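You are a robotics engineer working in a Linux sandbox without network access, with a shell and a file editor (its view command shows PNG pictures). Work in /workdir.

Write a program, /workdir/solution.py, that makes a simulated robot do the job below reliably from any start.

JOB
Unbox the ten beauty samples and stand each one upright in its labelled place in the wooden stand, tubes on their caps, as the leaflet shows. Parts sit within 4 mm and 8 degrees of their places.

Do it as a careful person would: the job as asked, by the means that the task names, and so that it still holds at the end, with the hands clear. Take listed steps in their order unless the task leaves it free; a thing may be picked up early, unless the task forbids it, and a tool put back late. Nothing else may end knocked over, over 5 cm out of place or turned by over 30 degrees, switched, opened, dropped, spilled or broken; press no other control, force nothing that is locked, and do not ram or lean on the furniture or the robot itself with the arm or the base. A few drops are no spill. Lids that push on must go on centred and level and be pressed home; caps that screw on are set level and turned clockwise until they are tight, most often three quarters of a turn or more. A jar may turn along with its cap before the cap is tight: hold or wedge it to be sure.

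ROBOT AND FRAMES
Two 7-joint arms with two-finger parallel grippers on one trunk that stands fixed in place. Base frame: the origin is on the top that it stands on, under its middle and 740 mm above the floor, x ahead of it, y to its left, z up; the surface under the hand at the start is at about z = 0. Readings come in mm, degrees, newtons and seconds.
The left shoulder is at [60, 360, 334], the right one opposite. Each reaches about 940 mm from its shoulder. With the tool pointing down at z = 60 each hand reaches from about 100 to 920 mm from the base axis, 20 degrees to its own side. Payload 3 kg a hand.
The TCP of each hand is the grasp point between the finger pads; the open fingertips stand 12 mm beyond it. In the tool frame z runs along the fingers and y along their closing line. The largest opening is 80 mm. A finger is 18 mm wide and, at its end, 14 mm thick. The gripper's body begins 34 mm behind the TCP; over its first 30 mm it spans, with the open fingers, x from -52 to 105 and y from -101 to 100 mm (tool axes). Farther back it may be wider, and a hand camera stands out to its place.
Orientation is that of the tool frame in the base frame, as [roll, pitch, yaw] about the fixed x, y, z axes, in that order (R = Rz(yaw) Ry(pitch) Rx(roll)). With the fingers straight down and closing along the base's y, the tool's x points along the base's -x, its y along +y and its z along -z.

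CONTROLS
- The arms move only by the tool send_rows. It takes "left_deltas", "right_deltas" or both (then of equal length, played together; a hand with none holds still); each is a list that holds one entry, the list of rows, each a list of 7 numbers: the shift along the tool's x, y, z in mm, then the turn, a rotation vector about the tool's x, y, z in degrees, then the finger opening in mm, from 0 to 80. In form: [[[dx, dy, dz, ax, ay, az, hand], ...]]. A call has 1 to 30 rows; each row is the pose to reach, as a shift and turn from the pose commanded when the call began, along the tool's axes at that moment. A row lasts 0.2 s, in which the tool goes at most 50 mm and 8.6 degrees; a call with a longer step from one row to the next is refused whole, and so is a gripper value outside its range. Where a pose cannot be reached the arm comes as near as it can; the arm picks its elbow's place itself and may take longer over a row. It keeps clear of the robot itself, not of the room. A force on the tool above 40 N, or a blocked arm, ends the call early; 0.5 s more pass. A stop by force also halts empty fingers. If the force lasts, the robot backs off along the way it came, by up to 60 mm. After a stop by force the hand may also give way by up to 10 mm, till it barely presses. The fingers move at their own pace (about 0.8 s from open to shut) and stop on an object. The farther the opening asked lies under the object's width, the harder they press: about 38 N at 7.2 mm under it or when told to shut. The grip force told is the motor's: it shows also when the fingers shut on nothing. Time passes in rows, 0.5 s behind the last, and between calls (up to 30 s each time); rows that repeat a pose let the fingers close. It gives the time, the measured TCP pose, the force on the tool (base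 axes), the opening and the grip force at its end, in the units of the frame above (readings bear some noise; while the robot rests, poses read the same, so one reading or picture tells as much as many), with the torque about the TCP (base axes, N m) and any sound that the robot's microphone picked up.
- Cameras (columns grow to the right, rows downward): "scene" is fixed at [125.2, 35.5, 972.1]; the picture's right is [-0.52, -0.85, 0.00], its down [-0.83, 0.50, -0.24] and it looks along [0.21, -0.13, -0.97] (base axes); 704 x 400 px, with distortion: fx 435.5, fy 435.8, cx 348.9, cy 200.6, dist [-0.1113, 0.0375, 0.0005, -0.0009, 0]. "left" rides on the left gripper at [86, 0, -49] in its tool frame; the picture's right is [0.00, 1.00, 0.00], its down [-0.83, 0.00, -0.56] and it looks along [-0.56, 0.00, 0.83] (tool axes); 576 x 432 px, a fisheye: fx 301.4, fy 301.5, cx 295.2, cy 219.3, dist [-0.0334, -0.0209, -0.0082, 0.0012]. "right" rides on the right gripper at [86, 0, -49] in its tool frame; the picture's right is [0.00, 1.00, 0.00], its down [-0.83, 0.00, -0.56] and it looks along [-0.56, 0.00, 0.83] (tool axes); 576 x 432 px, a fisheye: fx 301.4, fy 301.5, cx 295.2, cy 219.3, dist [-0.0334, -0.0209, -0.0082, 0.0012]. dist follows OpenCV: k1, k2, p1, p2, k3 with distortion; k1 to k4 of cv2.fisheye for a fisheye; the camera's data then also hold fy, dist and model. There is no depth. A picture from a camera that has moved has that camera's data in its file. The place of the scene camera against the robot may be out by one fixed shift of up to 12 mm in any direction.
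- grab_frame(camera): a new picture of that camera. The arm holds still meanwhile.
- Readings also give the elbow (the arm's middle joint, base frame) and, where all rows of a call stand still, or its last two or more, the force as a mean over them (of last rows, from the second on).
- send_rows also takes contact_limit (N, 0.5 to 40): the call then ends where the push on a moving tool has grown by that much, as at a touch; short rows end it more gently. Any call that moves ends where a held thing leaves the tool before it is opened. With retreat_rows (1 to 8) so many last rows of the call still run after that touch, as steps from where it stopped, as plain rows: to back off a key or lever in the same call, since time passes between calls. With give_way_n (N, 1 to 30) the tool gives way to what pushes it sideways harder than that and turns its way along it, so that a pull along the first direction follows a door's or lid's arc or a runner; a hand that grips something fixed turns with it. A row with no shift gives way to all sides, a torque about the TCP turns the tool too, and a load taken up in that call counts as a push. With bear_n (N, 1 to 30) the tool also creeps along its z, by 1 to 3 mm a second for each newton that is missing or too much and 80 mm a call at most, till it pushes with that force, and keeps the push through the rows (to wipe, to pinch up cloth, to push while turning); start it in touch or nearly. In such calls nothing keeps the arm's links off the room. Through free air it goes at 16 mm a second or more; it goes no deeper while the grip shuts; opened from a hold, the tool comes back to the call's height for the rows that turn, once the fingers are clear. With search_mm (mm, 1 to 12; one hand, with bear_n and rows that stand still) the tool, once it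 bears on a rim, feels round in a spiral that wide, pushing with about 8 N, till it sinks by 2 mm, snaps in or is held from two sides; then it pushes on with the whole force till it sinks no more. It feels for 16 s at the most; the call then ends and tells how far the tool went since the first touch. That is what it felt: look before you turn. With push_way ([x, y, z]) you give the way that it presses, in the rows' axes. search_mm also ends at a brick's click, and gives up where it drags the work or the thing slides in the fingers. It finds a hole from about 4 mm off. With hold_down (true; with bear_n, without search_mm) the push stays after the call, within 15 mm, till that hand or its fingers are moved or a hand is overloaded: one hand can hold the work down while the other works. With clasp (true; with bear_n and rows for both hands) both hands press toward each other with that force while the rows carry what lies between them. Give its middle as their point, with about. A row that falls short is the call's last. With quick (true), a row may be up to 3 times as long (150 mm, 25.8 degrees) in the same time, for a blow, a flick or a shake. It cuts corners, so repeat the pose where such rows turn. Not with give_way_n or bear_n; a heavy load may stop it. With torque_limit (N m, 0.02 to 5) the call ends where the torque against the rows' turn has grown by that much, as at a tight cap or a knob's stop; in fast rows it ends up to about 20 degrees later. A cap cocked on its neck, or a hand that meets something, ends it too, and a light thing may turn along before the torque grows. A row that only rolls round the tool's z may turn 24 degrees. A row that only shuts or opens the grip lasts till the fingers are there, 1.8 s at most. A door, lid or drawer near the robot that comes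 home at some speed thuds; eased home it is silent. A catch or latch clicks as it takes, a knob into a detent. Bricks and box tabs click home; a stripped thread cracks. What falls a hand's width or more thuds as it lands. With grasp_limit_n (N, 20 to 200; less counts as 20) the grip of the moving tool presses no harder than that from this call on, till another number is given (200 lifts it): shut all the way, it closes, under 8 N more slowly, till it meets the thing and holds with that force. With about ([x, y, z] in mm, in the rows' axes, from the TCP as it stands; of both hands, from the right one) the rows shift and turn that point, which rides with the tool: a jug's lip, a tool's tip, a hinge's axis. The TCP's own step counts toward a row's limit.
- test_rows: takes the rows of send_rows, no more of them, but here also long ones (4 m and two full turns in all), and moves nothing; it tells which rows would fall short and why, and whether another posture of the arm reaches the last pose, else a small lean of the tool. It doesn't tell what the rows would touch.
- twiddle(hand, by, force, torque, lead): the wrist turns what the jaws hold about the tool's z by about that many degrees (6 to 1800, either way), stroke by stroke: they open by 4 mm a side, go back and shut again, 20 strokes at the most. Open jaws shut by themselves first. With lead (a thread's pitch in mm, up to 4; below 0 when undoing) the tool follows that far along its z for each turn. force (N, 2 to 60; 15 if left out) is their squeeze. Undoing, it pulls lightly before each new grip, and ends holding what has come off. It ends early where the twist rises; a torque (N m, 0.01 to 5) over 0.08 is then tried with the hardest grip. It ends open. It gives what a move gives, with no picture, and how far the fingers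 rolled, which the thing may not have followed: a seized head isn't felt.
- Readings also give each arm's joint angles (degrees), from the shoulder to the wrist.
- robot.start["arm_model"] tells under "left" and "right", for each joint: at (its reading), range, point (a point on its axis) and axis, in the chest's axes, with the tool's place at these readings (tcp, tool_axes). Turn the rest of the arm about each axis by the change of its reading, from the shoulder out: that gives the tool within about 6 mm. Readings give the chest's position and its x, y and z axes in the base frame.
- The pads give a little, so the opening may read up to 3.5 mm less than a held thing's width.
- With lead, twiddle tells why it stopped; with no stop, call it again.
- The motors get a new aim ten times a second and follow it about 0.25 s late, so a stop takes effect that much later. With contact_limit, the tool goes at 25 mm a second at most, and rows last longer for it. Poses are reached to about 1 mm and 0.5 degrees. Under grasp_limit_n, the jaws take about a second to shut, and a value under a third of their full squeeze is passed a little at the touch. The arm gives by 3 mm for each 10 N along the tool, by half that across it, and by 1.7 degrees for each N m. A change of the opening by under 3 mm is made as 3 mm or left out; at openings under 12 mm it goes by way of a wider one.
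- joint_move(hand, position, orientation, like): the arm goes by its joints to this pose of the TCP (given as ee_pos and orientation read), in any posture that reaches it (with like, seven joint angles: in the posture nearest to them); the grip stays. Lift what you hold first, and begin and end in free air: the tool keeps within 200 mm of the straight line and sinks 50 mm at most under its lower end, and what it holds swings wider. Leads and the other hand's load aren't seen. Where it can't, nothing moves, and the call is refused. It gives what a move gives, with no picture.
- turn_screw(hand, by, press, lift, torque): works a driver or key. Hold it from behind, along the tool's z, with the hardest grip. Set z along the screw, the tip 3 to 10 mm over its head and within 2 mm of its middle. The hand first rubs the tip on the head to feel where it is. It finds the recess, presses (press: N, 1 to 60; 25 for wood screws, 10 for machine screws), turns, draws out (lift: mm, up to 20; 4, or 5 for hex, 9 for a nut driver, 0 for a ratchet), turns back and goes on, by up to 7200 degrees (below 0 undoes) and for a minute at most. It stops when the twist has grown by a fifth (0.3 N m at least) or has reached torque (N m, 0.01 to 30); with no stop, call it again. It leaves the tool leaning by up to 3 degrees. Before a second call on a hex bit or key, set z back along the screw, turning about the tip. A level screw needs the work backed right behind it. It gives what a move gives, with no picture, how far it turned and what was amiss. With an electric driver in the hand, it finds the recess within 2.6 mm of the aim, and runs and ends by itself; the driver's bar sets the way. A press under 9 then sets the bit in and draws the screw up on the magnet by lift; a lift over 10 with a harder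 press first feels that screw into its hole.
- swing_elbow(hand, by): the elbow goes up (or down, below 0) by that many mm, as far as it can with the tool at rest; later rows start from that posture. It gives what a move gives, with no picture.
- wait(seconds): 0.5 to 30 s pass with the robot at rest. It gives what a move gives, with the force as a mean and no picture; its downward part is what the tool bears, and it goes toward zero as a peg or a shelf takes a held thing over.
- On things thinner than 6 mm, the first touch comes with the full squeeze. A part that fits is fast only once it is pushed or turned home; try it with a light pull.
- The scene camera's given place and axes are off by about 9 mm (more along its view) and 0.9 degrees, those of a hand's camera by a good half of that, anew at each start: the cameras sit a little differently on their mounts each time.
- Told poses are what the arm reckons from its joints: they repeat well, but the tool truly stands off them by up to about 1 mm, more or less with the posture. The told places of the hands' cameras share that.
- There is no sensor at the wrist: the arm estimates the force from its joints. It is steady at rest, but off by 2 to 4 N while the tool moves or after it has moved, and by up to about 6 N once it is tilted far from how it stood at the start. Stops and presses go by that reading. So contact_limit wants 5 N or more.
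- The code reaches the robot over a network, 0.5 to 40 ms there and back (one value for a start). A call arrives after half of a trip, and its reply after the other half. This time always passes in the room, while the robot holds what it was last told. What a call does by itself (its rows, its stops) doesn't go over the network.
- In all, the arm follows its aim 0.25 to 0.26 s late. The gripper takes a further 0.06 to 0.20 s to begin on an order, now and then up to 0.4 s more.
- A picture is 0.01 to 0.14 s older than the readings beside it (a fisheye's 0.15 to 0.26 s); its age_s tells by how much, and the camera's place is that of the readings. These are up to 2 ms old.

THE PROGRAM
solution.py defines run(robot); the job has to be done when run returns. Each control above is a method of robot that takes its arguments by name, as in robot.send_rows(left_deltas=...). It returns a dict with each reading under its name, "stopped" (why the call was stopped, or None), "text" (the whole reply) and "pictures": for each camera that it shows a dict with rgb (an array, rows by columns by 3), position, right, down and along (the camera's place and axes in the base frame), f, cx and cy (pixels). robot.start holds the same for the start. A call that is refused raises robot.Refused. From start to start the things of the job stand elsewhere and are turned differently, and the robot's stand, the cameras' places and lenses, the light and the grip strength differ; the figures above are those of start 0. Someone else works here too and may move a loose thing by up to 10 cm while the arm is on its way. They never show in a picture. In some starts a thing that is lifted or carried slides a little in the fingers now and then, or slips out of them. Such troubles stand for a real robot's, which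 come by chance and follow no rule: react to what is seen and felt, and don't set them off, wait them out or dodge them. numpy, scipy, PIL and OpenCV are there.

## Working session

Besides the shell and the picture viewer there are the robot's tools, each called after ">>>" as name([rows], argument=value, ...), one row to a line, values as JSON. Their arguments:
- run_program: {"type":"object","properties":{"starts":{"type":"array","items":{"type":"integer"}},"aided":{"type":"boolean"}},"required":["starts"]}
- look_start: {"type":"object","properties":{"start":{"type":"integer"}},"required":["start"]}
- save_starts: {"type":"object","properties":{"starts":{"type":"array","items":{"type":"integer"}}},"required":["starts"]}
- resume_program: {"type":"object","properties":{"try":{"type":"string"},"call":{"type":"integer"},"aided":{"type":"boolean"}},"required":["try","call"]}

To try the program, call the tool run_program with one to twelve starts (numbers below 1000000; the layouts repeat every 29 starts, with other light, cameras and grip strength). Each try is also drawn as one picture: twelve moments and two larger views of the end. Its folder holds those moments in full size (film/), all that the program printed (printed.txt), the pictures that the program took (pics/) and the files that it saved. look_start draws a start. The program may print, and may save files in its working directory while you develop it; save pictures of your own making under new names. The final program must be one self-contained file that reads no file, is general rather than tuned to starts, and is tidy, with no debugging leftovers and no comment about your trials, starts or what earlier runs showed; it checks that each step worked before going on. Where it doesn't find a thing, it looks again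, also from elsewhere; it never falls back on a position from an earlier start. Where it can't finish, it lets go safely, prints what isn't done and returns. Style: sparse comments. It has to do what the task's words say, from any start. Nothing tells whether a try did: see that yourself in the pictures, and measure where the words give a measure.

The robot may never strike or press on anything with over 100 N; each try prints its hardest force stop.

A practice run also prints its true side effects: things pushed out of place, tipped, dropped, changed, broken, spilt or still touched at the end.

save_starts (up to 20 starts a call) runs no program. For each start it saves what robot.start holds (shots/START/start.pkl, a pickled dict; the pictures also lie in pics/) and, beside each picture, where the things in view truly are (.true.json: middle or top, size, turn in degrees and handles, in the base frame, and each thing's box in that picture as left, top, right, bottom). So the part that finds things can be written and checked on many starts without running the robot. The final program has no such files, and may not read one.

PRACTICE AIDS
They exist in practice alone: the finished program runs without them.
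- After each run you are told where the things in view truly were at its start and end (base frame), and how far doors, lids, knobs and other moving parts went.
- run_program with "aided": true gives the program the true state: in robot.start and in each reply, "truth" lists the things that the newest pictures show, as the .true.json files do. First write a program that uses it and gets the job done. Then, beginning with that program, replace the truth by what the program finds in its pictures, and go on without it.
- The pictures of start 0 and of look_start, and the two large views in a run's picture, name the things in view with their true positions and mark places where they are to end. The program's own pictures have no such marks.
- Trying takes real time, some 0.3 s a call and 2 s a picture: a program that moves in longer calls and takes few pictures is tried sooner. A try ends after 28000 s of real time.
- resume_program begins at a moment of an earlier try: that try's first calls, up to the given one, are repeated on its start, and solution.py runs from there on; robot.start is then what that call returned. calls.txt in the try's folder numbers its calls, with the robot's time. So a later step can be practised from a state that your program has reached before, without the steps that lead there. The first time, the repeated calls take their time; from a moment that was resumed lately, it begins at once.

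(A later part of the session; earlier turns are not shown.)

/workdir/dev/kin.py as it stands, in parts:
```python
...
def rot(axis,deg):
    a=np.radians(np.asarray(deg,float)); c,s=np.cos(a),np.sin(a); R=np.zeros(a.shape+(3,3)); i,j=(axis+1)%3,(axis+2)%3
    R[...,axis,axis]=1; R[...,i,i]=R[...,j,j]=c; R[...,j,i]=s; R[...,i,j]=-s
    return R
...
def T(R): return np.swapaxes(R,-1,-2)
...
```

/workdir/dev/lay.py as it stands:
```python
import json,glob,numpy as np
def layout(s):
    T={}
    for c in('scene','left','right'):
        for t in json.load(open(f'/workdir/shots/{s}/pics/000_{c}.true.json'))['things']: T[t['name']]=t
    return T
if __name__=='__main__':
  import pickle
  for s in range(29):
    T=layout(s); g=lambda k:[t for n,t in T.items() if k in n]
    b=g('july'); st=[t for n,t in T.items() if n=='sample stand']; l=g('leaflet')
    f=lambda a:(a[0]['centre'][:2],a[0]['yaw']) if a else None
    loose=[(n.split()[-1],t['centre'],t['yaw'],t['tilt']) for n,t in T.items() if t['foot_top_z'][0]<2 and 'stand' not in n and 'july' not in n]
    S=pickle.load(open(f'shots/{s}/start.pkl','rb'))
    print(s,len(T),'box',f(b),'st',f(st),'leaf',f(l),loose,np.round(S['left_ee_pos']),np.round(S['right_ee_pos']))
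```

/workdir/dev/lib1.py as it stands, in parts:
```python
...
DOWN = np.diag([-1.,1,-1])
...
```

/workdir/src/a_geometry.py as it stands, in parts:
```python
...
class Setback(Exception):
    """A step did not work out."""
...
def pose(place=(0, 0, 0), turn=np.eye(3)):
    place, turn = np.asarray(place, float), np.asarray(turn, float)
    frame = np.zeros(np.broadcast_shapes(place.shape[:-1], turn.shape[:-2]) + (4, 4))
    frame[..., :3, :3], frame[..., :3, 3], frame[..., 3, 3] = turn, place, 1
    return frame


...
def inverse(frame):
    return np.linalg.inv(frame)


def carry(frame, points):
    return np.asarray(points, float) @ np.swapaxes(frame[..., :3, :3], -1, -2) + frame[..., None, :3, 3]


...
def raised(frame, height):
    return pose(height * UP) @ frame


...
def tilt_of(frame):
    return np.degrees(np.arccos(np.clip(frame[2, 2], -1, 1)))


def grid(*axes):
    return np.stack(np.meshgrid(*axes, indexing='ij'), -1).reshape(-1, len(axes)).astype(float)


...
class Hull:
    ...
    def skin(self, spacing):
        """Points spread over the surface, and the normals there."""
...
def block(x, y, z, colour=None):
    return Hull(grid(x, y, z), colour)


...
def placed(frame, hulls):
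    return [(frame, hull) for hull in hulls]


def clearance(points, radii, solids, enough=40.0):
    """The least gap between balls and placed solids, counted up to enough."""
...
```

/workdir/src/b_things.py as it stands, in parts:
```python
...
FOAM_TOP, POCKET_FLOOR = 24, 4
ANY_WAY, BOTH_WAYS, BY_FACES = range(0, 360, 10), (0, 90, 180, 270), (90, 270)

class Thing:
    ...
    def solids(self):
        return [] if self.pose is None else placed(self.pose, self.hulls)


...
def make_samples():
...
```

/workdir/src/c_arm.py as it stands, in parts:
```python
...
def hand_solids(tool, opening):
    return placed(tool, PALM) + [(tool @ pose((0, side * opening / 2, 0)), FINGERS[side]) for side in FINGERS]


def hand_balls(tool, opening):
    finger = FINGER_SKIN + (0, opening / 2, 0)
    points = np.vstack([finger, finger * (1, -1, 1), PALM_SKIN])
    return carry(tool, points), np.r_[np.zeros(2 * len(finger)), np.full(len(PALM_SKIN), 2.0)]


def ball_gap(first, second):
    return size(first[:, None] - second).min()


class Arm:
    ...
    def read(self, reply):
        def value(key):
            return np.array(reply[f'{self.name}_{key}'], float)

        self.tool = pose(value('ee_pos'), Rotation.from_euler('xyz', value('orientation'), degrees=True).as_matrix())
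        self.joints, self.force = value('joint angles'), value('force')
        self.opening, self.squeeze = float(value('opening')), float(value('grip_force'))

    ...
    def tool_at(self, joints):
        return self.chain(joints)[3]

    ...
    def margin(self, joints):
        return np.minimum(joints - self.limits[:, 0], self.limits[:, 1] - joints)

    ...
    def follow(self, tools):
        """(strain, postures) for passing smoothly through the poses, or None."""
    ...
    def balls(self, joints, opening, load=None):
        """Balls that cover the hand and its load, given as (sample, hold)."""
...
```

```bash
cd /workdir/src && cat > e_plan.py <<'E'


# ---------------------------------------------------------------- planning

Grasp = namedtuple('Grasp', 'way pitch height')
Reach = namedtuple('Reach', 'arm grasp top')
Meeting = namedtuple('Meeting', 'pose giver taker')
Plan = namedtuple('Plan', 'take meeting put turn drop')
SAFE_HEIGHT = TOPMOST + 30
TAKE_PLAY, RELEASE_PLAY = 4.5, 2.8
STANDOFF = 70


def hold_of(grasp):
    """The tool's pose in the sample's frame."""
    return pose(grasp.height * UP, rot(Z, grasp.way) @ rot(Y, grasp.pitch) @ DOWN)


def backed(tool, distance):
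    return tool @ pose(-distance * UP)


def width_at_pads(sample, hold):
    points = carry(inverse(hold), sample.skin)
    between = (abs(points[:, X]) < 10) & (points[:, Z] > -9) & (points[:, Z] < FINGERTIP + 1)
    return np.ptp(points[between, Y]) if between.any() else 0.0


@cache
def opening_for(sample, grasp, play):
    """The opening that lets the fingers slide on and off."""
    along = sample.skin[:, Z] - grasp.height
    passed = ((along > -15) | (abs(grasp.pitch) > 130)) & ((along < 15) | (abs(grasp.pitch) < 50))
    width = 2 * abs(sample.skin[passed] @ hold_of(grasp)[:3, Y]).max()
    return float(np.clip(width + 2 * play, 14, 80))


def crowding(gap):
    return np.inf if gap < 1 else max(0.0, 8 - gap) ** 2 / 4


def by_cost(options, *stages):
    """Yields (cost, option), cheapest first; the stages' costs are worked out only as needed."""
    heap = [(cost, 0, index, option) for index, (cost, option) in enumerate(options)]
    heapq.heapify(heap)
    while heap:
        cost, stage, index, option = heapq.heappop(heap)
        if stage == len(stages):
            yield cost, option
        elif (extra := stages[stage](*option)) < np.inf:
            heapq.heappush(heap, (cost + extra, stage + 1, index, option))


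class Planner:
    """Knows what stands where, and finds grasps and ways that touch nothing."""

    def __init__(self, robot):
        self.robot = robot
        self.arms = [Arm(robot, name) for name in ('right', 'left')]
        self.samples = make_samples()
        self.stand, self.box, self.leaflet = Thing('stand', STAND), Thing('box', BOX), Thing('leaflet', LEAFLET)
        self.room = ROOM + placed(pose(robot.start['pictures']['scene']['position']), [block(*[(-50, 50)] * 3)])
        self.random = np.random.default_rng(0)
        self.parked = {arm: self.parking(arm) for arm in self.arms}

    def other(self, arm):
        return self.arms[arm is self.arms[0]]

    def obstacles(self, but=None):
        skipped = [but] + [arm.held for arm in self.arms]
        things = [self.stand, self.box, self.leaflet] + [s for s in self.samples if s not in skipped]
        return self.room + [solid for thing in things for solid in thing.solids()]

    def parking(self, arm):
        best = None
        for bearing in (55, 45, 35, 25):
            turn = rot(Z, arm.side * bearing)
            _, (joints,) = arm.follow([pose(arm.shoulder + turn @ (400, 0, 60), turn @ DOWN)])
            gap = min(clearance(*arm.balls(joints, 80), self.room), clearance(arm.links(joints)[5:], LINK_RADIUS, self.room))
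            if best is None or gap > best[0]:
                best = gap, joints
        return best[1]

    def gap_between(self, arm, joints, other_joints, load=None, hands=True):
        other = self.other(arm)
        links, other_links = arm.links(joints), other.links(other_joints)
        gap = ball_gap(links, other_links) - 2 * LINK_RADIUS
        if gap > 300:
            return gap
        points, radii = arm.balls(joints, arm.asked, load)
        other_hand = hand_solids(other.tool_at(other_joints), other.asked)
        gap = min(gap, ball_gap(points[::4], other_links) - LINK_RADIUS, clearance(links, LINK_RADIUS, other_hand))
        if hands and other.held:
            other_hand += placed(other.tool_at(other_joints) @ inverse(other.hold), other.held.hulls)
        return min(gap, clearance(points[::2], radii[::2], other_hand)) if hands else gap

    def gap_of_links(self, arm, joints, obstacles, load=None):
        links = arm.links(joints)
        return min(clearance(links[7:-2], LINK_RADIUS, obstacles), clearance(links[-2:], 50, obstacles),
                   ball_gap(arm.balls(joints, 80, load)[0][::4], links[:9]) - LINK_RADIUS)

    def gap_all_round(self, arm, joints, obstacles):
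        points, radii = arm.balls(joints, arm.asked, arm.load())
        return min(clearance(points[::2], radii[::2], obstacles), self.gap_of_links(arm, joints, obstacles, arm.load()),
                   self.gap_between(arm, joints, self.other(arm).joints, arm.load()))

    def route(self, arm, goal, direct=True):
        """Postures that lead to the goal by straight, free lines in joint space."""
        obstacles = self.obstacles()
        start = arm.joints
        needed = min(22, *(self.gap_all_round(arm, end, obstacles) - 3 for end in (start, goal)))

        def free(first, second):
            count = int(abs(second - first)[:6].max() / 4 + abs(second - first)[6] / 12) + 3
            return all(self.gap_all_round(arm, joints, obstacles) >= needed
                       for joints in self.random.permutation(np.linspace(first, second, count)))

        if direct and free(start, goal):
            return [goal]
        for spread in np.linspace(8, 50, 120):
            via = start + self.random.uniform(0.2, 0.8) * (goal - start) + self.random.normal(0, spread, 7)
            if arm.margin(via).min() > 10 and free(start, via) and free(via, goal):
                return [via, goal]
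        raise Setback(f'no free way for the {arm.name} arm')

    def column(self, arm, tool, lowest, obstacles):
        """(cost, top posture) for the way straight up from a pose, till the lowest point is clear of all."""
        rise = max(SAFE_HEIGHT - lowest, STANDOFF + 10)
        found = arm.follow([raised(tool, share * rise) for share in (0, 0.33, 0.66, 1)])
        if found is None:
            return np.inf, None
        strain, postures = found
        gap = min(min(self.gap_of_links(arm, joints, obstacles), self.gap_between(arm, joints, self.parked[self.other(arm)]))
                  for joints in postures[::3])
        return strain + crowding(gap / 4), postures[-1]

    def reaches(self, sample, at, play):
        """Cost functions for holding the sample at a pose: room for the hand, and the arm's posture."""
        obstacles = self.obstacles(sample)
        lowest = carry(at, sample.corners)[:, Z].min()

        @cache
        def room(grasp, drop=0):
            tool = raised(at @ hold_of(grasp), drop)
            return crowding(clearance(*hand_balls(tool, opening_for(sample, grasp, play)), obstacles, 8))

        @cache
        def posture(arm, grasp):
            return self.column(arm, at @ hold_of(grasp), lowest, obstacles)

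        return room, posture

    def placings(self, sample):
        """Yields (cost, (reach, drop)) for standing the sample in its place, with the label to the front."""
        room, posture = self.reaches(sample, self.stand.pose @ sample.seat, RELEASE_PLAY)
        options = [(abs(pitch) / 8 + (height - sample.heights[0]) / 4 + drop / 3, (arm, Grasp(way, pitch, height), drop))
                   for arm in self.arms for way in sample.ways for height in sample.heights
                   for pitch in ((0, -10, 10) if sample.thin else (0, -12, 12, -24, 24, -36, 36))
                   for drop in ((0,) if sample.thin else (0, 4, 8))]
        seen = set()
        for cost, (arm, grasp, drop) in by_cost(options, lambda arm, grasp, drop: room(grasp, drop),
                                                lambda arm, grasp, drop: posture(arm, grasp)[0]):
            if (arm, grasp) not in seen:
                seen.add((arm, grasp))
                yield cost, (Reach(arm, grasp, posture(arm, grasp)[1]), drop)

    def turns(self, sample):
        """(cost, turn): a sample may stand turned where its shape allows, though label to the front is best."""
        return [(5.0 * (turn != 0), turn) for turn in range(0, 360, max(sample.symmetry, 30))]

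    def plan_direct(self, sample):
        room, posture = self.reaches(sample, sample.pose, TAKE_PLAY)
        best = np.inf, None
        for count, (cost, (put, drop)) in enumerate(self.placings(sample)):
            if cost + 1 > best[0] or (count > 40 and best[1]):
                break
            options = [(extra, (put.grasp._replace(way=(put.grasp.way - turn) % 360), turn)) for extra, turn in self.turns(sample)]
            for extra, (grasp, turn) in by_cost(options, lambda grasp, turn: room(grasp),
                                                lambda grasp, turn: posture(put.arm, grasp)[0]):
                if cost + extra < best[0]:
                    best = cost + extra, Plan(Reach(put.arm, grasp, posture(put.arm, grasp)[1]), None, put, turn, drop)
                break
        return best

    def givings(self, sample):
        """Yields (cost, reach) for taking the sample near its foot."""
        room, posture = self.reaches(sample, sample.pose, TAKE_PLAY)
        options = []
        for way in range(0, 360, 10 if sample.symmetry == 10 else 90):
            for pitch, height in itertools.product(range(-180, -59, 10), (11, 14) if sample.length > 50 else (8,)):
                grasp = Grasp(way, pitch, height)
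                lean = 180 - tilt_of(sample.pose @ hold_of(grasp))
                if lean < 45:
                    cost = lean / 10 + abs(height - 11) / 3 + min(abs(pitch + 90), abs(pitch + 180)) / 10
                    options += [(cost, (arm, grasp)) for arm in self.arms]
        for cost, (arm, grasp) in by_cost(options, lambda arm, grasp: room(grasp), lambda arm, grasp: posture(arm, grasp)[0]):
            yield cost, Reach(arm, grasp, posture(arm, grasp)[1])

    def meeting(self, sample, giver, given, taken):
        """(cost, meeting) for passing the sample from one hand to the other in the air."""
        taker, obstacles = self.other(giver), self.obstacles(sample)
        holds = {giver: hold_of(given), taker: hold_of(taken)}
        options = []
        for x, y, slope, bearing, roll in grid((340, 420, 500), (-70, 0, 70), range(0, 81, 20), range(-50, 51, 25), (-35, 0, 35)):
            turn = rot(Z, taker.side * 90 + bearing) @ rot(Y, 90 - slope) @ rot(Z, roll - given.way)
            at = pose((x, y, 300), turn)
            cost = sum(((180 - tilt_of(at @ hold)) / 70) ** 2 for hold in holds.values())
            options.append((cost + abs(x - 420) / 160 + abs(y) / 140 + abs(bearing) / 100 + abs(roll) / 100, (at, {})))

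        def posture_of(arm):
            def stage(at, postures):
                tool = at @ holds[arm]
                found = arm.follow([tool, backed(tool, STANDOFF)])
                postures[arm] = found and found[1]
                return found[0] if found else np.inf
            return stage

        def room(at, postures):
            gaps = [self.gap_between(giver, postures[giver][0], postures[taker][0], hands=False)]
            for arm in (giver, taker):
                for joints in postures[arm]:
                    gaps += [clearance(*arm.balls(joints, 80), obstacles), self.gap_of_links(arm, joints, obstacles)]
            return crowding(min(gaps) / 5)

        for cost, (at, postures) in by_cost(options, posture_of(giver), posture_of(taker), room):
            return cost, Meeting(at, postures[giver][0], postures[taker][1])
        return np.inf, None

    def plan_handover(self, sample):
        givings = list(itertools.islice(self.givings(sample), 40))
        options = []
        for arm in self.arms:
            takes = [(cost, take) for cost, take in givings if take.arm is not arm][:4]
            puts = itertools.islice((option for option in self.placings(sample) if option[1][0].arm is arm), 10 * bool(takes))
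            for (put_cost, (put, drop)), (take_cost, take), (extra, turn) in itertools.product(puts, takes, self.turns(sample)):
                taken = put.grasp._replace(way=(put.grasp.way - turn) % 360)
                options.append((put_cost + take_cost + extra, (take, taken, put, turn, drop)))

        def hands(take, taken, *_):
            giving = hand_solids(hold_of(take.grasp), opening_for(sample, take.grasp, TAKE_PLAY))
            return crowding(clearance(*hand_balls(hold_of(taken), opening_for(sample, taken, TAKE_PLAY)), giving, 12) / 1.5)

        best = np.inf, None
        for count, (cost, (take, taken, put, turn, drop)) in enumerate(by_cost(options, hands)):
            if cost + 5 > best[0] or count > (3 if best[1] else 15):
                break
            extra, meeting = self.meeting(sample, take.arm, take.grasp, taken)
            if cost + extra < best[0]:
                best = cost + extra, Plan(take, meeting, put, turn, drop)
        return best

    def plan(self, sample):
        cost, plan = self.plan_direct(sample) if tilt_of(sample.pose) < 40 else self.plan_handover(sample)
        if plan is None:
            raise Setback(f'no way to bring the {sample.name} to its place')
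        return plan
E
cat > ../dev/mock.py <<'E'
import sys,pickle,time,numpy as np
sys.path.insert(0,'/workdir/dev')
from lay import layout
def load(*parts):
    ns={}
    for p in parts: exec(compile(open(f'/workdir/src/{p}.py').read(),p,'exec'),ns)
    return ns
KEYS=['large','small','shampoo','mask','hand cream','polish','vial','lipstick','balm','serum']
def tpose(ns,t,length=None):
    R=ns['rot'](2,t['yaw']+90)@ns['rot'](1,t['tilt'] if t['tilt']>30 else 0)
    return ns['pose'](np.array(t['centre'])-R[:,2]*t['size'][2]/2,R)
def set_truth(ns,J,T):
    P=ns['pose'];rot=ns['rot']
    for n,t in T.items():
        if n=='sample stand': J.stand.pose=tpose(ns,t)
        elif 'july' in n: J.box.pose=tpose(ns,t)
        elif 'leaflet' in n:
            J.leaflet.pose=P(t['centre'][:2]+[0],rot(2,t['yaw']+90))@P((-96.5,0,0),rot(1,27))
        else:
            for k,s in zip(KEYS,J.samples):
                if k in n: s.pose=tpose(ns,t)
    if J.stand.pose is None: J.stand.pose=P((0,-345,0))@J.box.pose
    if J.box.pose is None: J.box.pose=P((0,345,0))@J.stand.pose
class R0:
    def __init__(s,n): s.start=pickle.load(open(f'/workdir/shots/{n}/start.pkl','rb'))
if __name__=='__main__':
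    ns=load('a_geometry','b_things','c_arm','e_plan')
    print(len(ns['FINGER_SKIN']),len(ns['PALM_SKIN']))
    for n in eval(sys.argv[1]):
        J=ns['Planner'](R0(n)); set_truth(ns,J,layout(n)); print('layout',n,J.stand.pose[:2,3])
        for s in J.samples:
            t=time.time(); c,p=J.plan_direct(s) if ns['tilt_of'](s.pose)<40 else J.plan_handover(s)
            if p is None: print('  ',s.name,'NONE',round(time.time()-t,1))
            else:
                gap=lambda r,at,play,d:round(float(ns['clearance'](*ns['hand_balls'](ns['raised'](at@ns['hold_of'](r.grasp),d),ns['opening_for'](s,r.grasp,play)),J.obstacles(s))),1)
                print(f'  {s.name:13s} {c:5.1f} {time.time()-t:4.1f}s take',p.take.arm.name[0],tuple(p.take.grasp),gap(p.take,s.pose,4.5,0),'put',p.put.arm.name[0],tuple(p.put.grasp),gap(p.put,J.stand.pose@s.seat,2.8,p.drop),'turn',p.turn,'drop',p.drop,p.put.top.round().astype(int),
                  '' if not p.meeting else f'\n        meet {p.meeting.pose[:3,3]} u {p.meeting.pose[:3,2].round(2)} {p.meeting.giver.round()} {p.meeting.taker.round()}')
            s.pose=J.stand.pose@s.seat
E
cd /workdir; python3 dev/mock.py "[2,15]"
```

```text
245 1062
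layout 2 [ 356. -220.]
  large sachet    0.2  0.0s take r (90, 0, 88) 18.0 put r (90, 0, 88) 40.0 turn 0 drop 0 [ 35 -16   0 149   0  47 -55] 
  small sachet    0.7  0.0s take r (90, 0, 70) 15.8 put r (90, 0, 70) 7.8 turn 0 drop 0 [ 20 -22   4 158   2  45 -68] 
  shampoo can     0.3  0.2s take l (330, 0, 92) 24.3 put l (330, 0, 92) 11.6 turn 0 drop 0 [55 36 10 78 -6 67 35] 
  mask tube      13.5  0.7s take r (0, -100, 11) 2.6 put l (270, 0, 76) 6.0 turn 0 drop 0 [ 62  51   4  54  -3  75 -25] 
        meet [420.   0. 300.] u [-0.38  0.32  0.87] [  10.   13.   15.  118.   56.   93. -135.] [ 37. -38.   9. 151.   5.  38.  92.]
   hand cream NONE 0.0
  nail polish     2.4  0.2s take l (330, 0, 58) 16.6 put l (330, 0, 58) 5.2 turn 0 drop 0 [ 49  12  13 120  -4  48  35] 
  scent vial      3.0  0.3s take l (340, 0, 56) 19.6 put l (340, 0, 56) 6.1 turn 0 drop 0 [ 54  19  11 111  -5  51  48] 
  lipstick        4.4  0.1s take l (0, 0, 71) 32.2 put l (0, 0, 71) 5.7 turn 0 drop 0 [ 54  24  13 100  -6  56  70] 
  lip balm       15.5  1.8s take l (330, 0, 42) 10.0 put l (330, 0, 42) 1.1 turn 0 drop 4 [57 34 13 89 -9 58 42] 
   serum carton NONE 0.0
layout 15 [ 306. -320.]
  large sachet    0.6  0.0s take l (270, 0, 88) 15.0 put l (270, 0, 88) 40.0 turn 0 drop 0 [ 51  22  15 101  -7  58 -22] 
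  small sachet    2.1  0.1s take l (90, 0, 70) 15.2 put l (90, 0, 70) 7.8 turn 0 drop 0 [  32   50   51   76  -39   72 -185] 
  shampoo can     2.1  1.1s take l (250, -12, 92) 19.1 put l (250, -12, 92) 22.4 turn 0 drop 0 [ 59  47  13  63  -1  62 -42] 
  mask tube      31.0  0.7s take r (0, -90, 11) 1.4 put l (270, -24, 88) 2.8 turn 0 drop 8 [ 62  53  12  57  -1  48 -22] 
        meet [420.   0. 300.] u [0.   0.77 0.64] [ -7.   6.  38. 122.  46.  77. -92.] [ 33. -42.   2. 158.  33.  31.  55.]
   hand cream NONE 0.0
  nail polish     3.0  0.3s take l (330, 0, 58) 16.6 put l (330, 0, 58) 5.2 turn 0 drop 0 [ 58  24  14 103  -7  54  45] 
  scent vial      3.1  0.6s take l (350, 12, 60) 21.1 put l (350, 12, 60) 7.3 turn 0 drop 0 [57 36 16 84  1 68 60] 
  lipstick       10.7  0.6s take l (0, 12, 71) 7.1 put l (0, 12, 71) 5.6 turn 0 drop 0 [62 42 12 71  3 71 70] 
  lip balm       33.8  1.9s take r (40, 36, 42) 7.0 put r (220, 36, 42) 3.6 turn 180 drop 8 [ 32 -55 -56 169 152 -29 -35] 
   serum carton NONE 0.0
```

```bash
cd /workdir; cat > dev/land.py <<'E'
from mock import *
ns=load('a_geometry','b_things','c_arm','e_plan'); globals().update(ns)
J=Planner(R0(2)); set_truth(ns,J,layout(2))
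k=int(sys.argv[1]); s=J.samples[k]
for o in J.samples[:k]: o.pose=J.stand.pose@o.seat
for h in eval(sys.argv[2]):
  print('height+drop',h)
  ways=eval(sys.argv[3])
  print('     ',' '.join(f'{w:6d}' for w in ways))
  for p in (-45,-36,-24,-12,0,12,24,36,45):
    row=[]
    for w in ways:
        g=Grasp(w,p,h); B=hand_balls(J.stand.pose@s.seat@hold_of(g),opening_for(s,Grasp(w,p,s.heights[0]),2.8))
        gaps=[(clearance(*B,o.solids(),20),o.name.split()[-1][0]) for o in J.samples+[J.stand,J.leaflet] if o is not s]+[(clearance(*B,J.room,20),'T')]
        g,n=min(gaps); row.append(f'{g:5.1f}{n}')
    print(f'{p:5d}',' '.join(row))
E
cd dev; python3 land.py 8 "[42,46,50]" "[310,320,325,330,335,340,350,0,10,20,25,30,40,140,150,160,200,210]"
```

```text
height+drop 42
         310    320    325    330    335    340    350      0     10     20     25     30     40    140    150    160    200    210
  -45  -6.9s  -9.9l  -9.1l  -8.8l  -8.5l  -9.3l  -6.6l  -5.0T  -5.0T  -5.0T  -5.0T  -5.0T  -5.0T -24.9s -24.9s -24.9s -24.9s -24.9s
  -36  -6.6l -10.6l  -8.0l  -8.0l  -9.3l  -8.6l  -6.7l  -4.2l  -2.1l   1.0l   1.7l   0.7s  -0.4s -23.8s -24.1s -19.2s -21.1s -23.0s
  -24  -3.3s  -4.6l  -4.6l  -5.8l  -7.6l  -9.1l  -6.9l  -5.7l  -3.4l   0.6l   1.2l   1.8s  -1.7s -13.7c -17.0c -11.0c  -9.6c  -9.8t
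  -12  -3.1s  -3.2s   0.2l  -1.8l  -3.9l  -6.7l  -6.8l  -5.8l  -4.3l  -1.0l   0.8l   2.4l  -2.0t -11.0t  -9.4t  -9.2t -12.0c  -5.6t
    0  -4.2c  -1.5s  -3.5s   0.5s  -0.8l  -3.4l  -6.1l  -5.7l  -6.0l  -3.8l  -0.8l   1.9l  -5.9t  -8.1t  -7.0t  -8.2t -15.4c  -4.9c
   12 -16.1c  -8.6c  -6.7c  -4.4s  -2.3s  -1.5c -10.8c  -7.6c  -7.5c -11.3c  -9.8c  -5.4t  -7.1t  -4.2t  -4.2t  -6.5l -16.6c  -5.6c
   24 -15.4c -13.7c -14.3c -16.6c -11.1c  -9.9c  -9.9c -13.9c -13.9c -10.4c  -9.9c  -9.9c -15.6c  -2.8l  -5.8l  -9.1l -10.3c  -5.8c
   36 -17.9c -16.0c -13.8c -11.2c -11.4c -11.4c -14.0c -16.0c -18.3c -18.5c -12.1c -11.4c -11.4c  -6.1l  -8.0l  -9.1l   1.3l   0.7s
   45 -18.1c -17.7c -15.3c -15.5c -17.1c -14.7c -15.7c -16.9c -18.6c -18.4c -16.0c -14.6c -17.9c  -8.5l  -8.8l  -9.8l   1.8l   1.8s
height+drop 46
         310    320    325    330    335    340    350      0     10     20     25     30     40    140    150    160    200    210
  -45  -6.8l  -9.8l  -7.3l  -8.8l  -8.5l  -9.3l  -6.5l  -3.6l  -1.0T  -1.0T  -1.0T  -1.0T  -1.0T -23.1s -23.3s -23.3s -23.1s -23.6s
  -36  -4.7l  -6.6l  -6.6l  -7.7l  -9.3l  -8.6l  -6.7l  -4.0l  -2.1l   1.0l   1.7l   2.9l   1.1s -20.6s -20.6s -18.9s -18.0s -23.0s
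  -24  -1.9s  -0.6l  -2.6l  -4.4l  -7.1l  -7.5l  -6.7l  -4.2l  -3.4l   0.6l   1.2l   1.8s   0.7s -14.7c -14.4c -11.1t  -9.3c  -9.3c
  -12  -2.5s  -2.9s   0.7l  -1.1l  -3.6l  -4.4l  -6.7l  -5.0l  -3.9l  -1.0l   0.8l   2.4l  -1.7t -10.3t  -8.7t  -8.6t -12.0c  -4.9t
    0  -4.2c  -1.3s  -3.4s   1.1s  -0.8l  -1.8l  -4.9l  -4.9l  -4.9l  -3.8l  -0.8l   1.9l  -5.2t  -7.5t  -6.3t  -7.5t -15.4c  -4.9c
   12 -16.2c  -8.6c  -5.6c  -4.2s  -1.9s  -1.5c -10.8c  -7.6c  -7.5c -11.3c  -9.8c  -5.3c  -6.5t  -3.5t  -3.6t  -4.9l -16.9c  -5.6c
   24 -13.3c -16.2c -14.6c -16.5c -11.1c  -7.5c -10.1c -13.1c -13.1c -13.2c  -9.7c  -8.6c -14.1c  -0.6l  -4.4l  -7.3l  -8.6c  -5.6c
   36 -17.9c -14.3c -12.0c -11.2c  -9.8c  -8.3t -14.0c -16.0c -18.3c -18.0c -12.1c -11.8c -10.3c  -4.0l  -7.7l  -9.1l   1.3l   2.9l
   45 -18.1c -17.7c -15.3c -15.5c -15.0c -14.7c -14.2c -16.0c -18.6c -18.4c -14.8c -13.3c -15.0c  -8.0l  -8.8l  -9.3l   1.8l   2.6l
height+drop 50
         310    320    325    330    335    340    350      0     10     20     25     30     40    140    150    160    200    210
  -45  -6.8l  -7.8l  -7.0l  -7.7l  -8.5l  -8.3l  -5.3l  -3.6l   0.4l   1.3l   2.1l   2.6l   3.0T -24.4s -24.9s -24.9s -24.4s -24.4s
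  -36  -2.6l  -3.3l  -3.9l  -6.5l  -7.2l  -8.4l  -5.0l  -4.0l  -2.1l   1.0l   1.7l   2.9l   3.8s -20.1s -20.2s -15.7s -16.8c -19.2s
  -24  -1.7s   0.4l  -1.0l  -3.4l  -3.5l  -5.3l  -5.3l  -4.0l  -3.4l   0.6l   1.2l   3.1l   3.3s -14.7c -13.7c -11.2t  -9.3c  -9.0c
  -12  -2.0s  -2.5s   1.5l  -0.6l  -1.1l  -4.0l  -4.9l  -4.0l  -3.9l  -1.0l   0.8l   2.4l  -1.2t  -9.7t  -8.1t  -7.9t -12.0c  -4.2t
    0  -3.2s  -1.0s  -3.1s   1.2s   0.4l  -1.8l  -4.4l  -4.0l  -4.4l  -3.8l  -0.4l   1.9l  -4.5t  -6.8t  -5.6t  -6.8t -15.3c  -3.5c
   12 -15.9c  -8.1c  -3.5c  -4.1s  -1.0s  -1.5c -10.5c  -7.6c  -7.5c -10.5c  -9.8c  -5.3c  -5.8t  -2.9t  -2.9t  -4.9l -16.9c  -5.6c
   24 -12.8c -16.2c -14.6c -12.9c -11.1c  -7.5c -11.5c -13.3c -13.9c -14.1c  -9.7c  -8.6c -10.3c   0.4l  -3.4l  -5.6l  -5.7c  -4.3c
   36 -17.9c -13.9c  -8.9c  -9.6c -11.8c -11.8c -15.8c -16.0c -18.3c -16.2c -15.8c -14.8c -10.3c  -3.3l  -6.5l  -7.9l   1.3l   2.9l
   45 -18.1c -17.7c -15.3c -15.5c -11.5c -11.0c -14.2c -16.0c -18.6c -18.4c -12.2c -11.0c -11.0c  -5.4l  -7.7l  -8.9l   1.8l   2.6l
```

```bash
cd /workdir/dev; sed -i 's/for p in (-45,-36,-24,-12,0,12,24,36,45)/for p in eval(sys.argv[4])/' land.py; python3 land.py 8 "[50,53,56]" "[315,320,325,330,335,340,20,25,30,33,35,40,45,50]" "(-36,-30,-24,-18,-12,-6,0)"
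```

```text
height+drop 50
         315    320    325    330    335    340     20     25     30     33     35     40     45     50
  -36  -2.6l  -3.3l  -3.9l  -6.5l  -7.2l  -8.4l   1.0l   1.7l   2.9l   3.2l   3.4l   3.8s   2.4s  -3.0t
  -30  -1.2s  -1.0l  -2.1l  -5.3l  -5.3l  -6.7l   0.8l   1.4l   3.1l   3.5l   3.8l   3.4s   1.3t  -3.9t
  -24  -2.3s   0.4l  -1.0l  -3.4l  -3.5l  -5.3l   0.6l   1.2l   3.1l   3.8l   4.2l   3.3s  -2.5t  -4.9t
  -18   0.1s  -1.2s   0.3l  -1.7l  -2.0l  -4.9l   0.4l   1.1l   2.7l   3.4s   3.4s   2.1t  -3.9t  -3.8t
  -12  -2.4s  -2.5s   1.5l  -0.6l  -1.1l  -4.0l  -1.0l   0.8l   2.4l   3.0s   2.5s  -1.2t  -3.6t  -6.0t
   -6  -1.8s  -1.4s  -1.4s   0.3l  -0.3l  -2.8l  -2.5l   0.5l   2.2l   3.0s   1.7t  -5.4t  -5.7t  -5.2t
    0  -3.1s  -1.0s  -3.1s   1.2s   0.4l  -1.8l  -3.8l  -0.4l   1.9l  -0.6t  -3.3t  -4.5t  -5.2t  -7.7t
height+drop 53
         315    320    325    330    335    340     20     25     30     33     35     40     45     50
  -36  -0.3l  -2.0l  -3.1l  -4.3l  -5.4l  -5.9l   1.0l   1.7l   2.9l   3.2l   3.4l   4.2l   4.5s  -3.2t
  -30  -0.9s  -0.9l  -2.1l  -2.9l  -3.7l  -5.6l   0.8l   1.4l   3.1l   3.5l   3.8l   4.6l   1.1t  -3.5t
  -24  -2.0s   0.4l  -1.0l  -2.2l  -2.5l  -5.3l   0.6l   1.2l   3.1l   3.8l   4.2l   5.0l  -2.7t  -4.4t
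  -18   0.2s  -0.9s   0.3l  -1.5l  -1.5l  -4.9l   0.4l   1.1l   2.7l   4.3l   4.6l   1.9t  -3.6t  -3.3t
  -12  -2.2s  -2.3s   1.7l  -0.1l  -0.7l  -4.0l  -1.0l   0.8l   2.4l   4.3l   5.1s  -1.4t  -3.1t  -5.5t
   -6  -1.6s  -1.2s  -1.1s   0.7l  -0.2l  -2.8l  -2.5l   0.5l   2.2l   4.1l   1.9t  -4.9t  -5.2t  -4.7t
    0  -2.9s  -0.9s  -2.8s   2.0s   0.4l  -1.8l  -3.8l  -0.1l   1.9l  -0.1t  -2.9t  -4.0t  -4.6t  -7.2t
height+drop 56
         315    320    325    330    335    340     20     25     30     33     35     40     45     50
  -36   0.9l  -1.2l  -3.0l  -3.5l  -4.1l  -5.9l   1.0l   1.7l   2.9l   3.2l   3.4l   4.2l   5.2t  -3.5t
  -30  -0.6s   0.8l  -1.9l  -1.9l  -3.3l  -5.0l   0.8l   1.4l   3.1l   3.5l   3.8l   4.6l   1.0t  -3.0t
  -24  -1.7s   1.9l  -0.6l  -1.3l  -2.4l  -3.7l   0.6l   1.2l   3.1l   3.8l   4.2l   5.0l  -2.9t  -3.9t
  -18   1.1s  -0.6s   0.4l  -0.7l  -1.4l  -3.5l   0.4l   1.1l   2.7l   4.3l   4.6l   1.8t  -3.2t  -2.7t
  -12  -0.8s  -2.0s   2.2l  -0.1l  -0.7l  -3.1l   0.1l   0.8l   2.4l   4.3l   5.2l  -1.7t  -2.6t  -5.0t
   -6  -1.3s  -1.2s  -0.8s   0.7l  -0.2l  -2.8l  -0.1l   0.5l   2.2l   4.1l   2.1t  -4.4t  -4.7t  -4.2t
    0  -2.6s  -0.8s  -2.5s   2.0s   0.4l  -1.8l  -0.8l  -0.1l   1.9l   0.3t  -2.5t  -3.5t  -4.1t  -6.7t
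```

```bash
cd /workdir/src && python3 - <<'E'
import re
s=open('e_plan.py').read()
s=s.replace("Grasp = namedtuple('Grasp', 'way pitch height')","Grasp = namedtuple('Grasp', 'way pitch height back', defaults=(0,))")
s=s.replace("    return pose(grasp.height * UP, rot(Z, grasp.way) @ rot(Y, grasp.pitch) @ DOWN)","    return backed(pose(grasp.height * UP, rot(Z, grasp.way) @ rot(Y, grasp.pitch) @ DOWN), grasp.back)")
s=s.replace('''    def obstacles(self, but=None):
        skipped = [but] + [arm.held for arm in self.arms]
        things = [self.stand, self.box, self.leaflet] + [s for s in self.samples if s not in skipped]
        return self.room + [solid for thing in things for solid in thing.solids()]
''','''    def supports(self):
        return self.room + self.stand.solids() + self.box.solids()

    def neighbours(self, but=None):
        skipped = [but] + [arm.held for arm in self.arms]
        return [solid for thing in [self.leaflet] + self.samples if thing not in skipped for solid in thing.solids()]

    def obstacles(self, but=None):
        return self.supports() + self.neighbours(but)
''')
s=s.replace('''        obstacles = self.obstacles(sample)
        lowest =''','''        supports, neighbours = self.supports(), self.neighbours(sample)
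        lowest =''')
s=s.replace('''            tool = raised(at @ hold_of(grasp), drop)
            return crowding(clearance(*hand_balls(tool, opening_for(sample, grasp, play)), obstacles, 8))
''','''            balls = hand_balls(raised(at @ hold_of(grasp), drop), opening_for(sample, grasp, play))
            return crowding(min(clearance(*balls, neighbours, 8), 3 * (clearance(*balls, supports, 4) - 0.7)))
''')
s=s.replace("return self.column(arm, at @ hold_of(grasp), lowest, obstacles)","return self.column(arm, at @ hold_of(grasp), lowest, supports + neighbours)")
s=s.replace("return np.inf if gap < 1 else max(0.0, 8 - gap) ** 2 / 4","return np.inf if gap < 1 else max(0.0, 8 - gap) ** 2 / 3 + 10 / gap ** 2")
s=s.replace("(0, 4, 8))]","(0, 4, 8, 11))]").replace("drop / 3","drop / 4")
s=s.replace('''            for pitch, height in itertools.product(range(-180, -59, 10), (11, 14) if sample.length > 50 else (8,)):
                grasp = Grasp(way, pitch, height)
                lean = 180 - tilt_of(sample.pose @ hold_of(grasp))
                if lean < 45:
                    cost = lean / 10 + abs(height - 11) / 3 + min(abs(pitch + 90), abs(pitch + 180)) / 10
                    options += [(cost, (arm, grasp)) for arm in self.arms]
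''','''            for pitch in range(-180, -59, 10):
                lean = 180 - tilt_of(sample.pose @ hold_of(Grasp(way, pitch, 0)))
                cost = lean / 10 + min(abs(pitch + 90), abs(pitch + 180)) / 5
                options += [(cost + back / 4 + (height - 11) / 3, (arm, Grasp(way, pitch, height, back)))
                            for arm in self.arms for height in (11, 15) for back in (0, 2, 4, 6, 8, 10) if lean < 45]
''')
open('e_plan.py','w').write(s)
s=open('b_things.py').read()
s=s.replace("range(0, 360, 10), (0, 90","range(0, 360, 5), (0, 90")
open('b_things.py','w').write(s)
E
cd ..; python3 dev/mock.py "[2,15,22,26]"
```

```text
245 1062
layout 2 [ 356. -220.]
  large sachet    0.8  0.0s take r (90, 0, 88, 0) 18.0 put r (90, 0, 88, 0) 40.0 turn 0 drop 0 [ 35 -16   0 149   0  47 -55] 
  small sachet    1.2  0.0s take r (90, 0, 70, 0) 15.8 put r (90, 0, 70, 0) 7.8 turn 0 drop 0 [ 20 -22   4 158   2  45 -68] 
  shampoo can     0.8  0.6s take l (285, 0, 92, 0) 18.6 put l (285, 0, 92, 0) 28.0 turn 0 drop 0 [ 55  36  10  78  -6  67 -10] 
  mask tube       5.8  1.4s take r (0, -90, 11, 2) 3.4 put l (270, 0, 76, 0) 10.0 turn 0 drop 4 [ 62  51   4  54  -3  75 -25] 
        meet [420.   0. 300.] u [0.   0.77 0.64] [ 32. -12.   8. 142.  60.  36. -95.] [ 26. -30.  -5. 148.  56.  55. -10.]
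  hand cream      6.6  1.1s take r (0, -100, 11, 4) 4.8 put l (0, 0, 68, 0) 18.9 turn 0 drop 0 [ 56   4   4 129   0  47  60] 
        meet [420.   0. 300.] u [-0.38  0.32  0.87] [  11.   13.   14.  118.   56.   93. -135.] [  40.  -37.    6.  151.    1.   36. -175.]
  nail polish     2.9  0.6s take l (335, 0, 62, 0) 18.1 put l (335, 0, 62, 0) 6.4 turn 0 drop 0 [ 49  12  14 120  -4  49  40] 
  scent vial      3.4  0.9s take l (335, 0, 56, 0) 19.6 put l (335, 0, 56, 0) 6.5 turn 0 drop 0 [ 54  19  11 111  -5  51  42] 
  lipstick        5.1  0.1s take l (0, 0, 68, 0) 30.1 put l (0, 0, 68, 0) 7.4 turn 0 drop 8 [ 55  24  13 101  -6  56  70] 
  lip balm       20.4  4.9s take l (330, 0, 42, 0) 10.0 put l (330, 0, 42, 0) 2.0 turn 0 drop 11 [57 34 13 89 -9 58 42] 
  serum carton    6.6  1.5s take r (0, -90, 11, 6) 4.0 put l (0, 12, 62, 0) 9.6 turn 0 drop 0 [59 49 13 61  1 76 68] 
        meet [420.   0. 300.] u [0.59 0.49 0.64] [ 29. -14.  16. 154.  -4.  -1.  10.] [  6.  15.  10. 102.  47. 103.  50.]
layout 15 [ 306. -320.]
  large sachet    1.1  0.0s take l (270, 0, 88, 0) 15.0 put l (270, 0, 88, 0) 40.0 turn 0 drop 0 [ 51  22  15 101  -7  58 -22] 
  small sachet    2.6  0.1s take l (90, 0, 70, 0) 15.2 put l (90, 0, 70, 0) 7.8 turn 0 drop 0 [  32   50   51   76  -39   72 -185] 
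  shampoo can     2.7  2.1s take l (250, -12, 92, 0) 19.1 put l (250, -12, 92, 0) 22.4 turn 0 drop 0 [ 59  47  13  63  -1  62 -42] 
  mask tube      17.2  1.6s take r (0, -90, 11, 2) 3.4 put l (270, -24, 88, 0) 5.7 turn 0 drop 11 [ 62  53  12  57  -1  48 -22] 
        meet [420.   0. 300.] u [0.   0.77 0.64] [ -7.   6.  37. 121.  46.  77. -92.] [ 33. -42.   2. 158.  33.  31.  55.]
  hand cream     12.0  1.4s take r (0, -90, 15, 4) 3.0 put l (0, 12, 68, 0) 8.4 turn 0 drop 0 [ 51  18  17 110   7  58  62] 
        meet [420.   0. 300.] u [0.59 0.49 0.64] [ 30. -13.  14. 153.  -8.  -0.  12.] [  8.  15.   7. 102.  47. 104.  50.]
  nail polish     3.8  1.2s take l (335, 0, 58, 0) 16.0 put l (335, 0, 58, 0) 6.4 turn 0 drop 4 [ 58  24  14 103  -7  54  50] 
  scent vial      4.0  1.1s take l (345, 12, 60, 0) 20.8 put l (345, 12, 60, 0) 7.5 turn 0 drop 0 [58 36 15 83  1 69 55] 
  lipstick       12.4  0.7s take l (180, 12, 68, 0) 9.1 put l (90, 12, 68, 0) 8.6 turn 270 drop 11 [  43   38   36   90  -23   48 -185] 
  lip balm       32.0  4.9s take r (45, 36, 39, 0) 4.0 put r (225, 36, 39, 0) 2.8 turn 180 drop 11 [  16  -30  -64  166 -160  -29 -108] 
  serum carton   29.4  1.6s take l (0, -80, 11, 8) 4.5 put r (0, 24, 72, 0) 3.1 turn 0 drop 11 [ 50 -74 -63 160 -47 104  32] 
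        meet [420.   0. 300.] u [ 0.   -0.5   0.87] [  23.  -13.   14.  144.   77.   42. -110.] [ 25. -29.  -2. 147.  63.  56.  78.]
layout 22 [ 306. -270.]
  large sachet    0.8  0.0s take l (270, 0, 88, 0) 28.2 put l (270, 0, 88, 0) 40.0 turn 0 drop 0 [ 45  15  17 112  -6  54 -25] 
  small sachet    2.2  0.1s take l (270, 10, 70, 0) 12.6 put l (270, 10, 70, 0) 18.6 turn 0 drop 0 [ 60  35   8  81  -9  74 -20] 
  shampoo can     2.6  2.9s take l (250, -12, 92, 0) 25.0 put l (250, -12, 92, 0) 22.4 turn 0 drop 0 [ 55  36  13  81   1  55 -45] 
  mask tube      10.5  1.5s take r (0, -90, 11, 2) 3.4 put l (90, 12, 82, 0) 7.4 turn 0 drop 8 [  41   57   48   61  -38   65 -188] 
        meet [420.   0. 300.] u [-0.38  0.32  0.87] [  16.    8.   11.  119.   52.   87. -132.] [ 36. -38.  15. 148. -12.  42. -70.]
  hand cream      8.7  1.8s take r (0, -90, 11, 4) 3.6 put l (0, 12, 68, 0) 8.4 turn 0 drop 0 [ 55  10  10 120  11  55  58] 
        meet [420.   0. 300.] u [0.59 0.49 0.64] [ 28. -13.  16. 154.  -4.  -1.  10.] [  8.  15.   7. 102.  47. 104.  50.]
  nail polish     2.9  0.5s take l (335, 0, 62, 0) 18.1 put l (335, 0, 62, 0) 6.4 turn 0 drop 0 [ 54  16  15 114  -5  50  48] 
  scent vial      3.5  1.4s take l (345, 12, 56, 0) 20.2 put l (345, 12, 56, 0) 6.6 turn 0 drop 0 [55 28 16 97  3 64 52] 
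  lipstick        6.8  0.4s take l (0, 12, 68, 0) 28.9 put l (0, 12, 68, 0) 7.1 turn 0 drop 8 [58 32 13 88  5 65 68] 
  lip balm       36.6  4.9s take l (330, 0, 42, 0) 10.0 put l (330, 0, 42, 0) 2.0 turn 0 drop 11 [64 40 13 79 -9 62 48] 
  serum carton   33.2  1.6s take l (0, -80, 11, 10) 6.5 put r (0, 24, 72, 0) 3.1 turn 0 drop 11 [ 56 -73 -62 162 -43 101  40] 
        meet [420.   0. 300.] u [ 0.59 -0.49  0.64] [ 37. -15.   8. 149.  -2.  16.   8.] [ -4.  22.  19. 100.  50. 108.  50.]
layout 26 [ 306. -120.]
  large sachet    1.1  0.1s take r (90, 0, 88, 0) 18.0 put r (90, 0, 88, 0) 40.0 turn 0 drop 0 [ 18 -13  31 144   9  48 -48] 
  small sachet    1.0  0.0s take r (90, 0, 70, 0) 15.1 put r (90, 0, 70, 0) 7.8 turn 0 drop 0 [ 39 -20   2 156   1  44 -50] 
  shampoo can     1.7  0.8s take l (235, 0, 92, 0) 32.3 put l (235, 0, 92, 0) 21.8 turn 0 drop 0 [ 47  16  16 110  -5  55 -60] 
   mask tube NONE 0.7
  hand cream      6.9  1.4s take r (0, -90, 11, 4) 3.6 put l (0, 12, 68, 0) 8.4 turn 0 drop 0 [ 57 -10  -1 145  12  53  48] 
        meet [420.   0. 300.] u [0.59 0.49 0.64] [ 28. -13.  16. 154.  -4.  -1.  10.] [  8.  15.   7. 102.  47. 104.  50.]
  nail polish     3.1  0.7s take r (335, 0, 58, 0) 16.0 put r (335, 0, 58, 0) 6.4 turn 0 drop 4 [ 48 -20   7 157   4  42  78] 
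  scent vial      4.0  2.8s take r (345, 12, 56, 0) 20.2 put r (345, 12, 56, 0) 6.6 turn 0 drop 0 [ 35 -24  12 160  20  51  48] 
  lipstick        7.6  0.5s take l (0, 12, 68, 0) 28.9 put l (0, 12, 68, 0) 7.1 turn 0 drop 8 [ 50   9  14 122  10  55  58] 
  lip balm       31.3  5.2s take l (150, 0, 42, 0) 10.0 put l (330, 0, 42, 0) 2.0 turn 180 drop 11 [ 53  16  16 118  -6  47  42] 
  serum carton   12.8  1.4s take r (0, -80, 11, 8) 4.5 put l (0, 12, 72, 0) 11.5 turn 0 drop 0 [ 55  24  14 100   6  61  65] 
        meet [420.   0. 300.] u [0.59 0.49 0.64] [ 37. -14.   9. 149.  -2.  16.   8.] [  9.  15.   6. 101.  47. 104.  50.]
```

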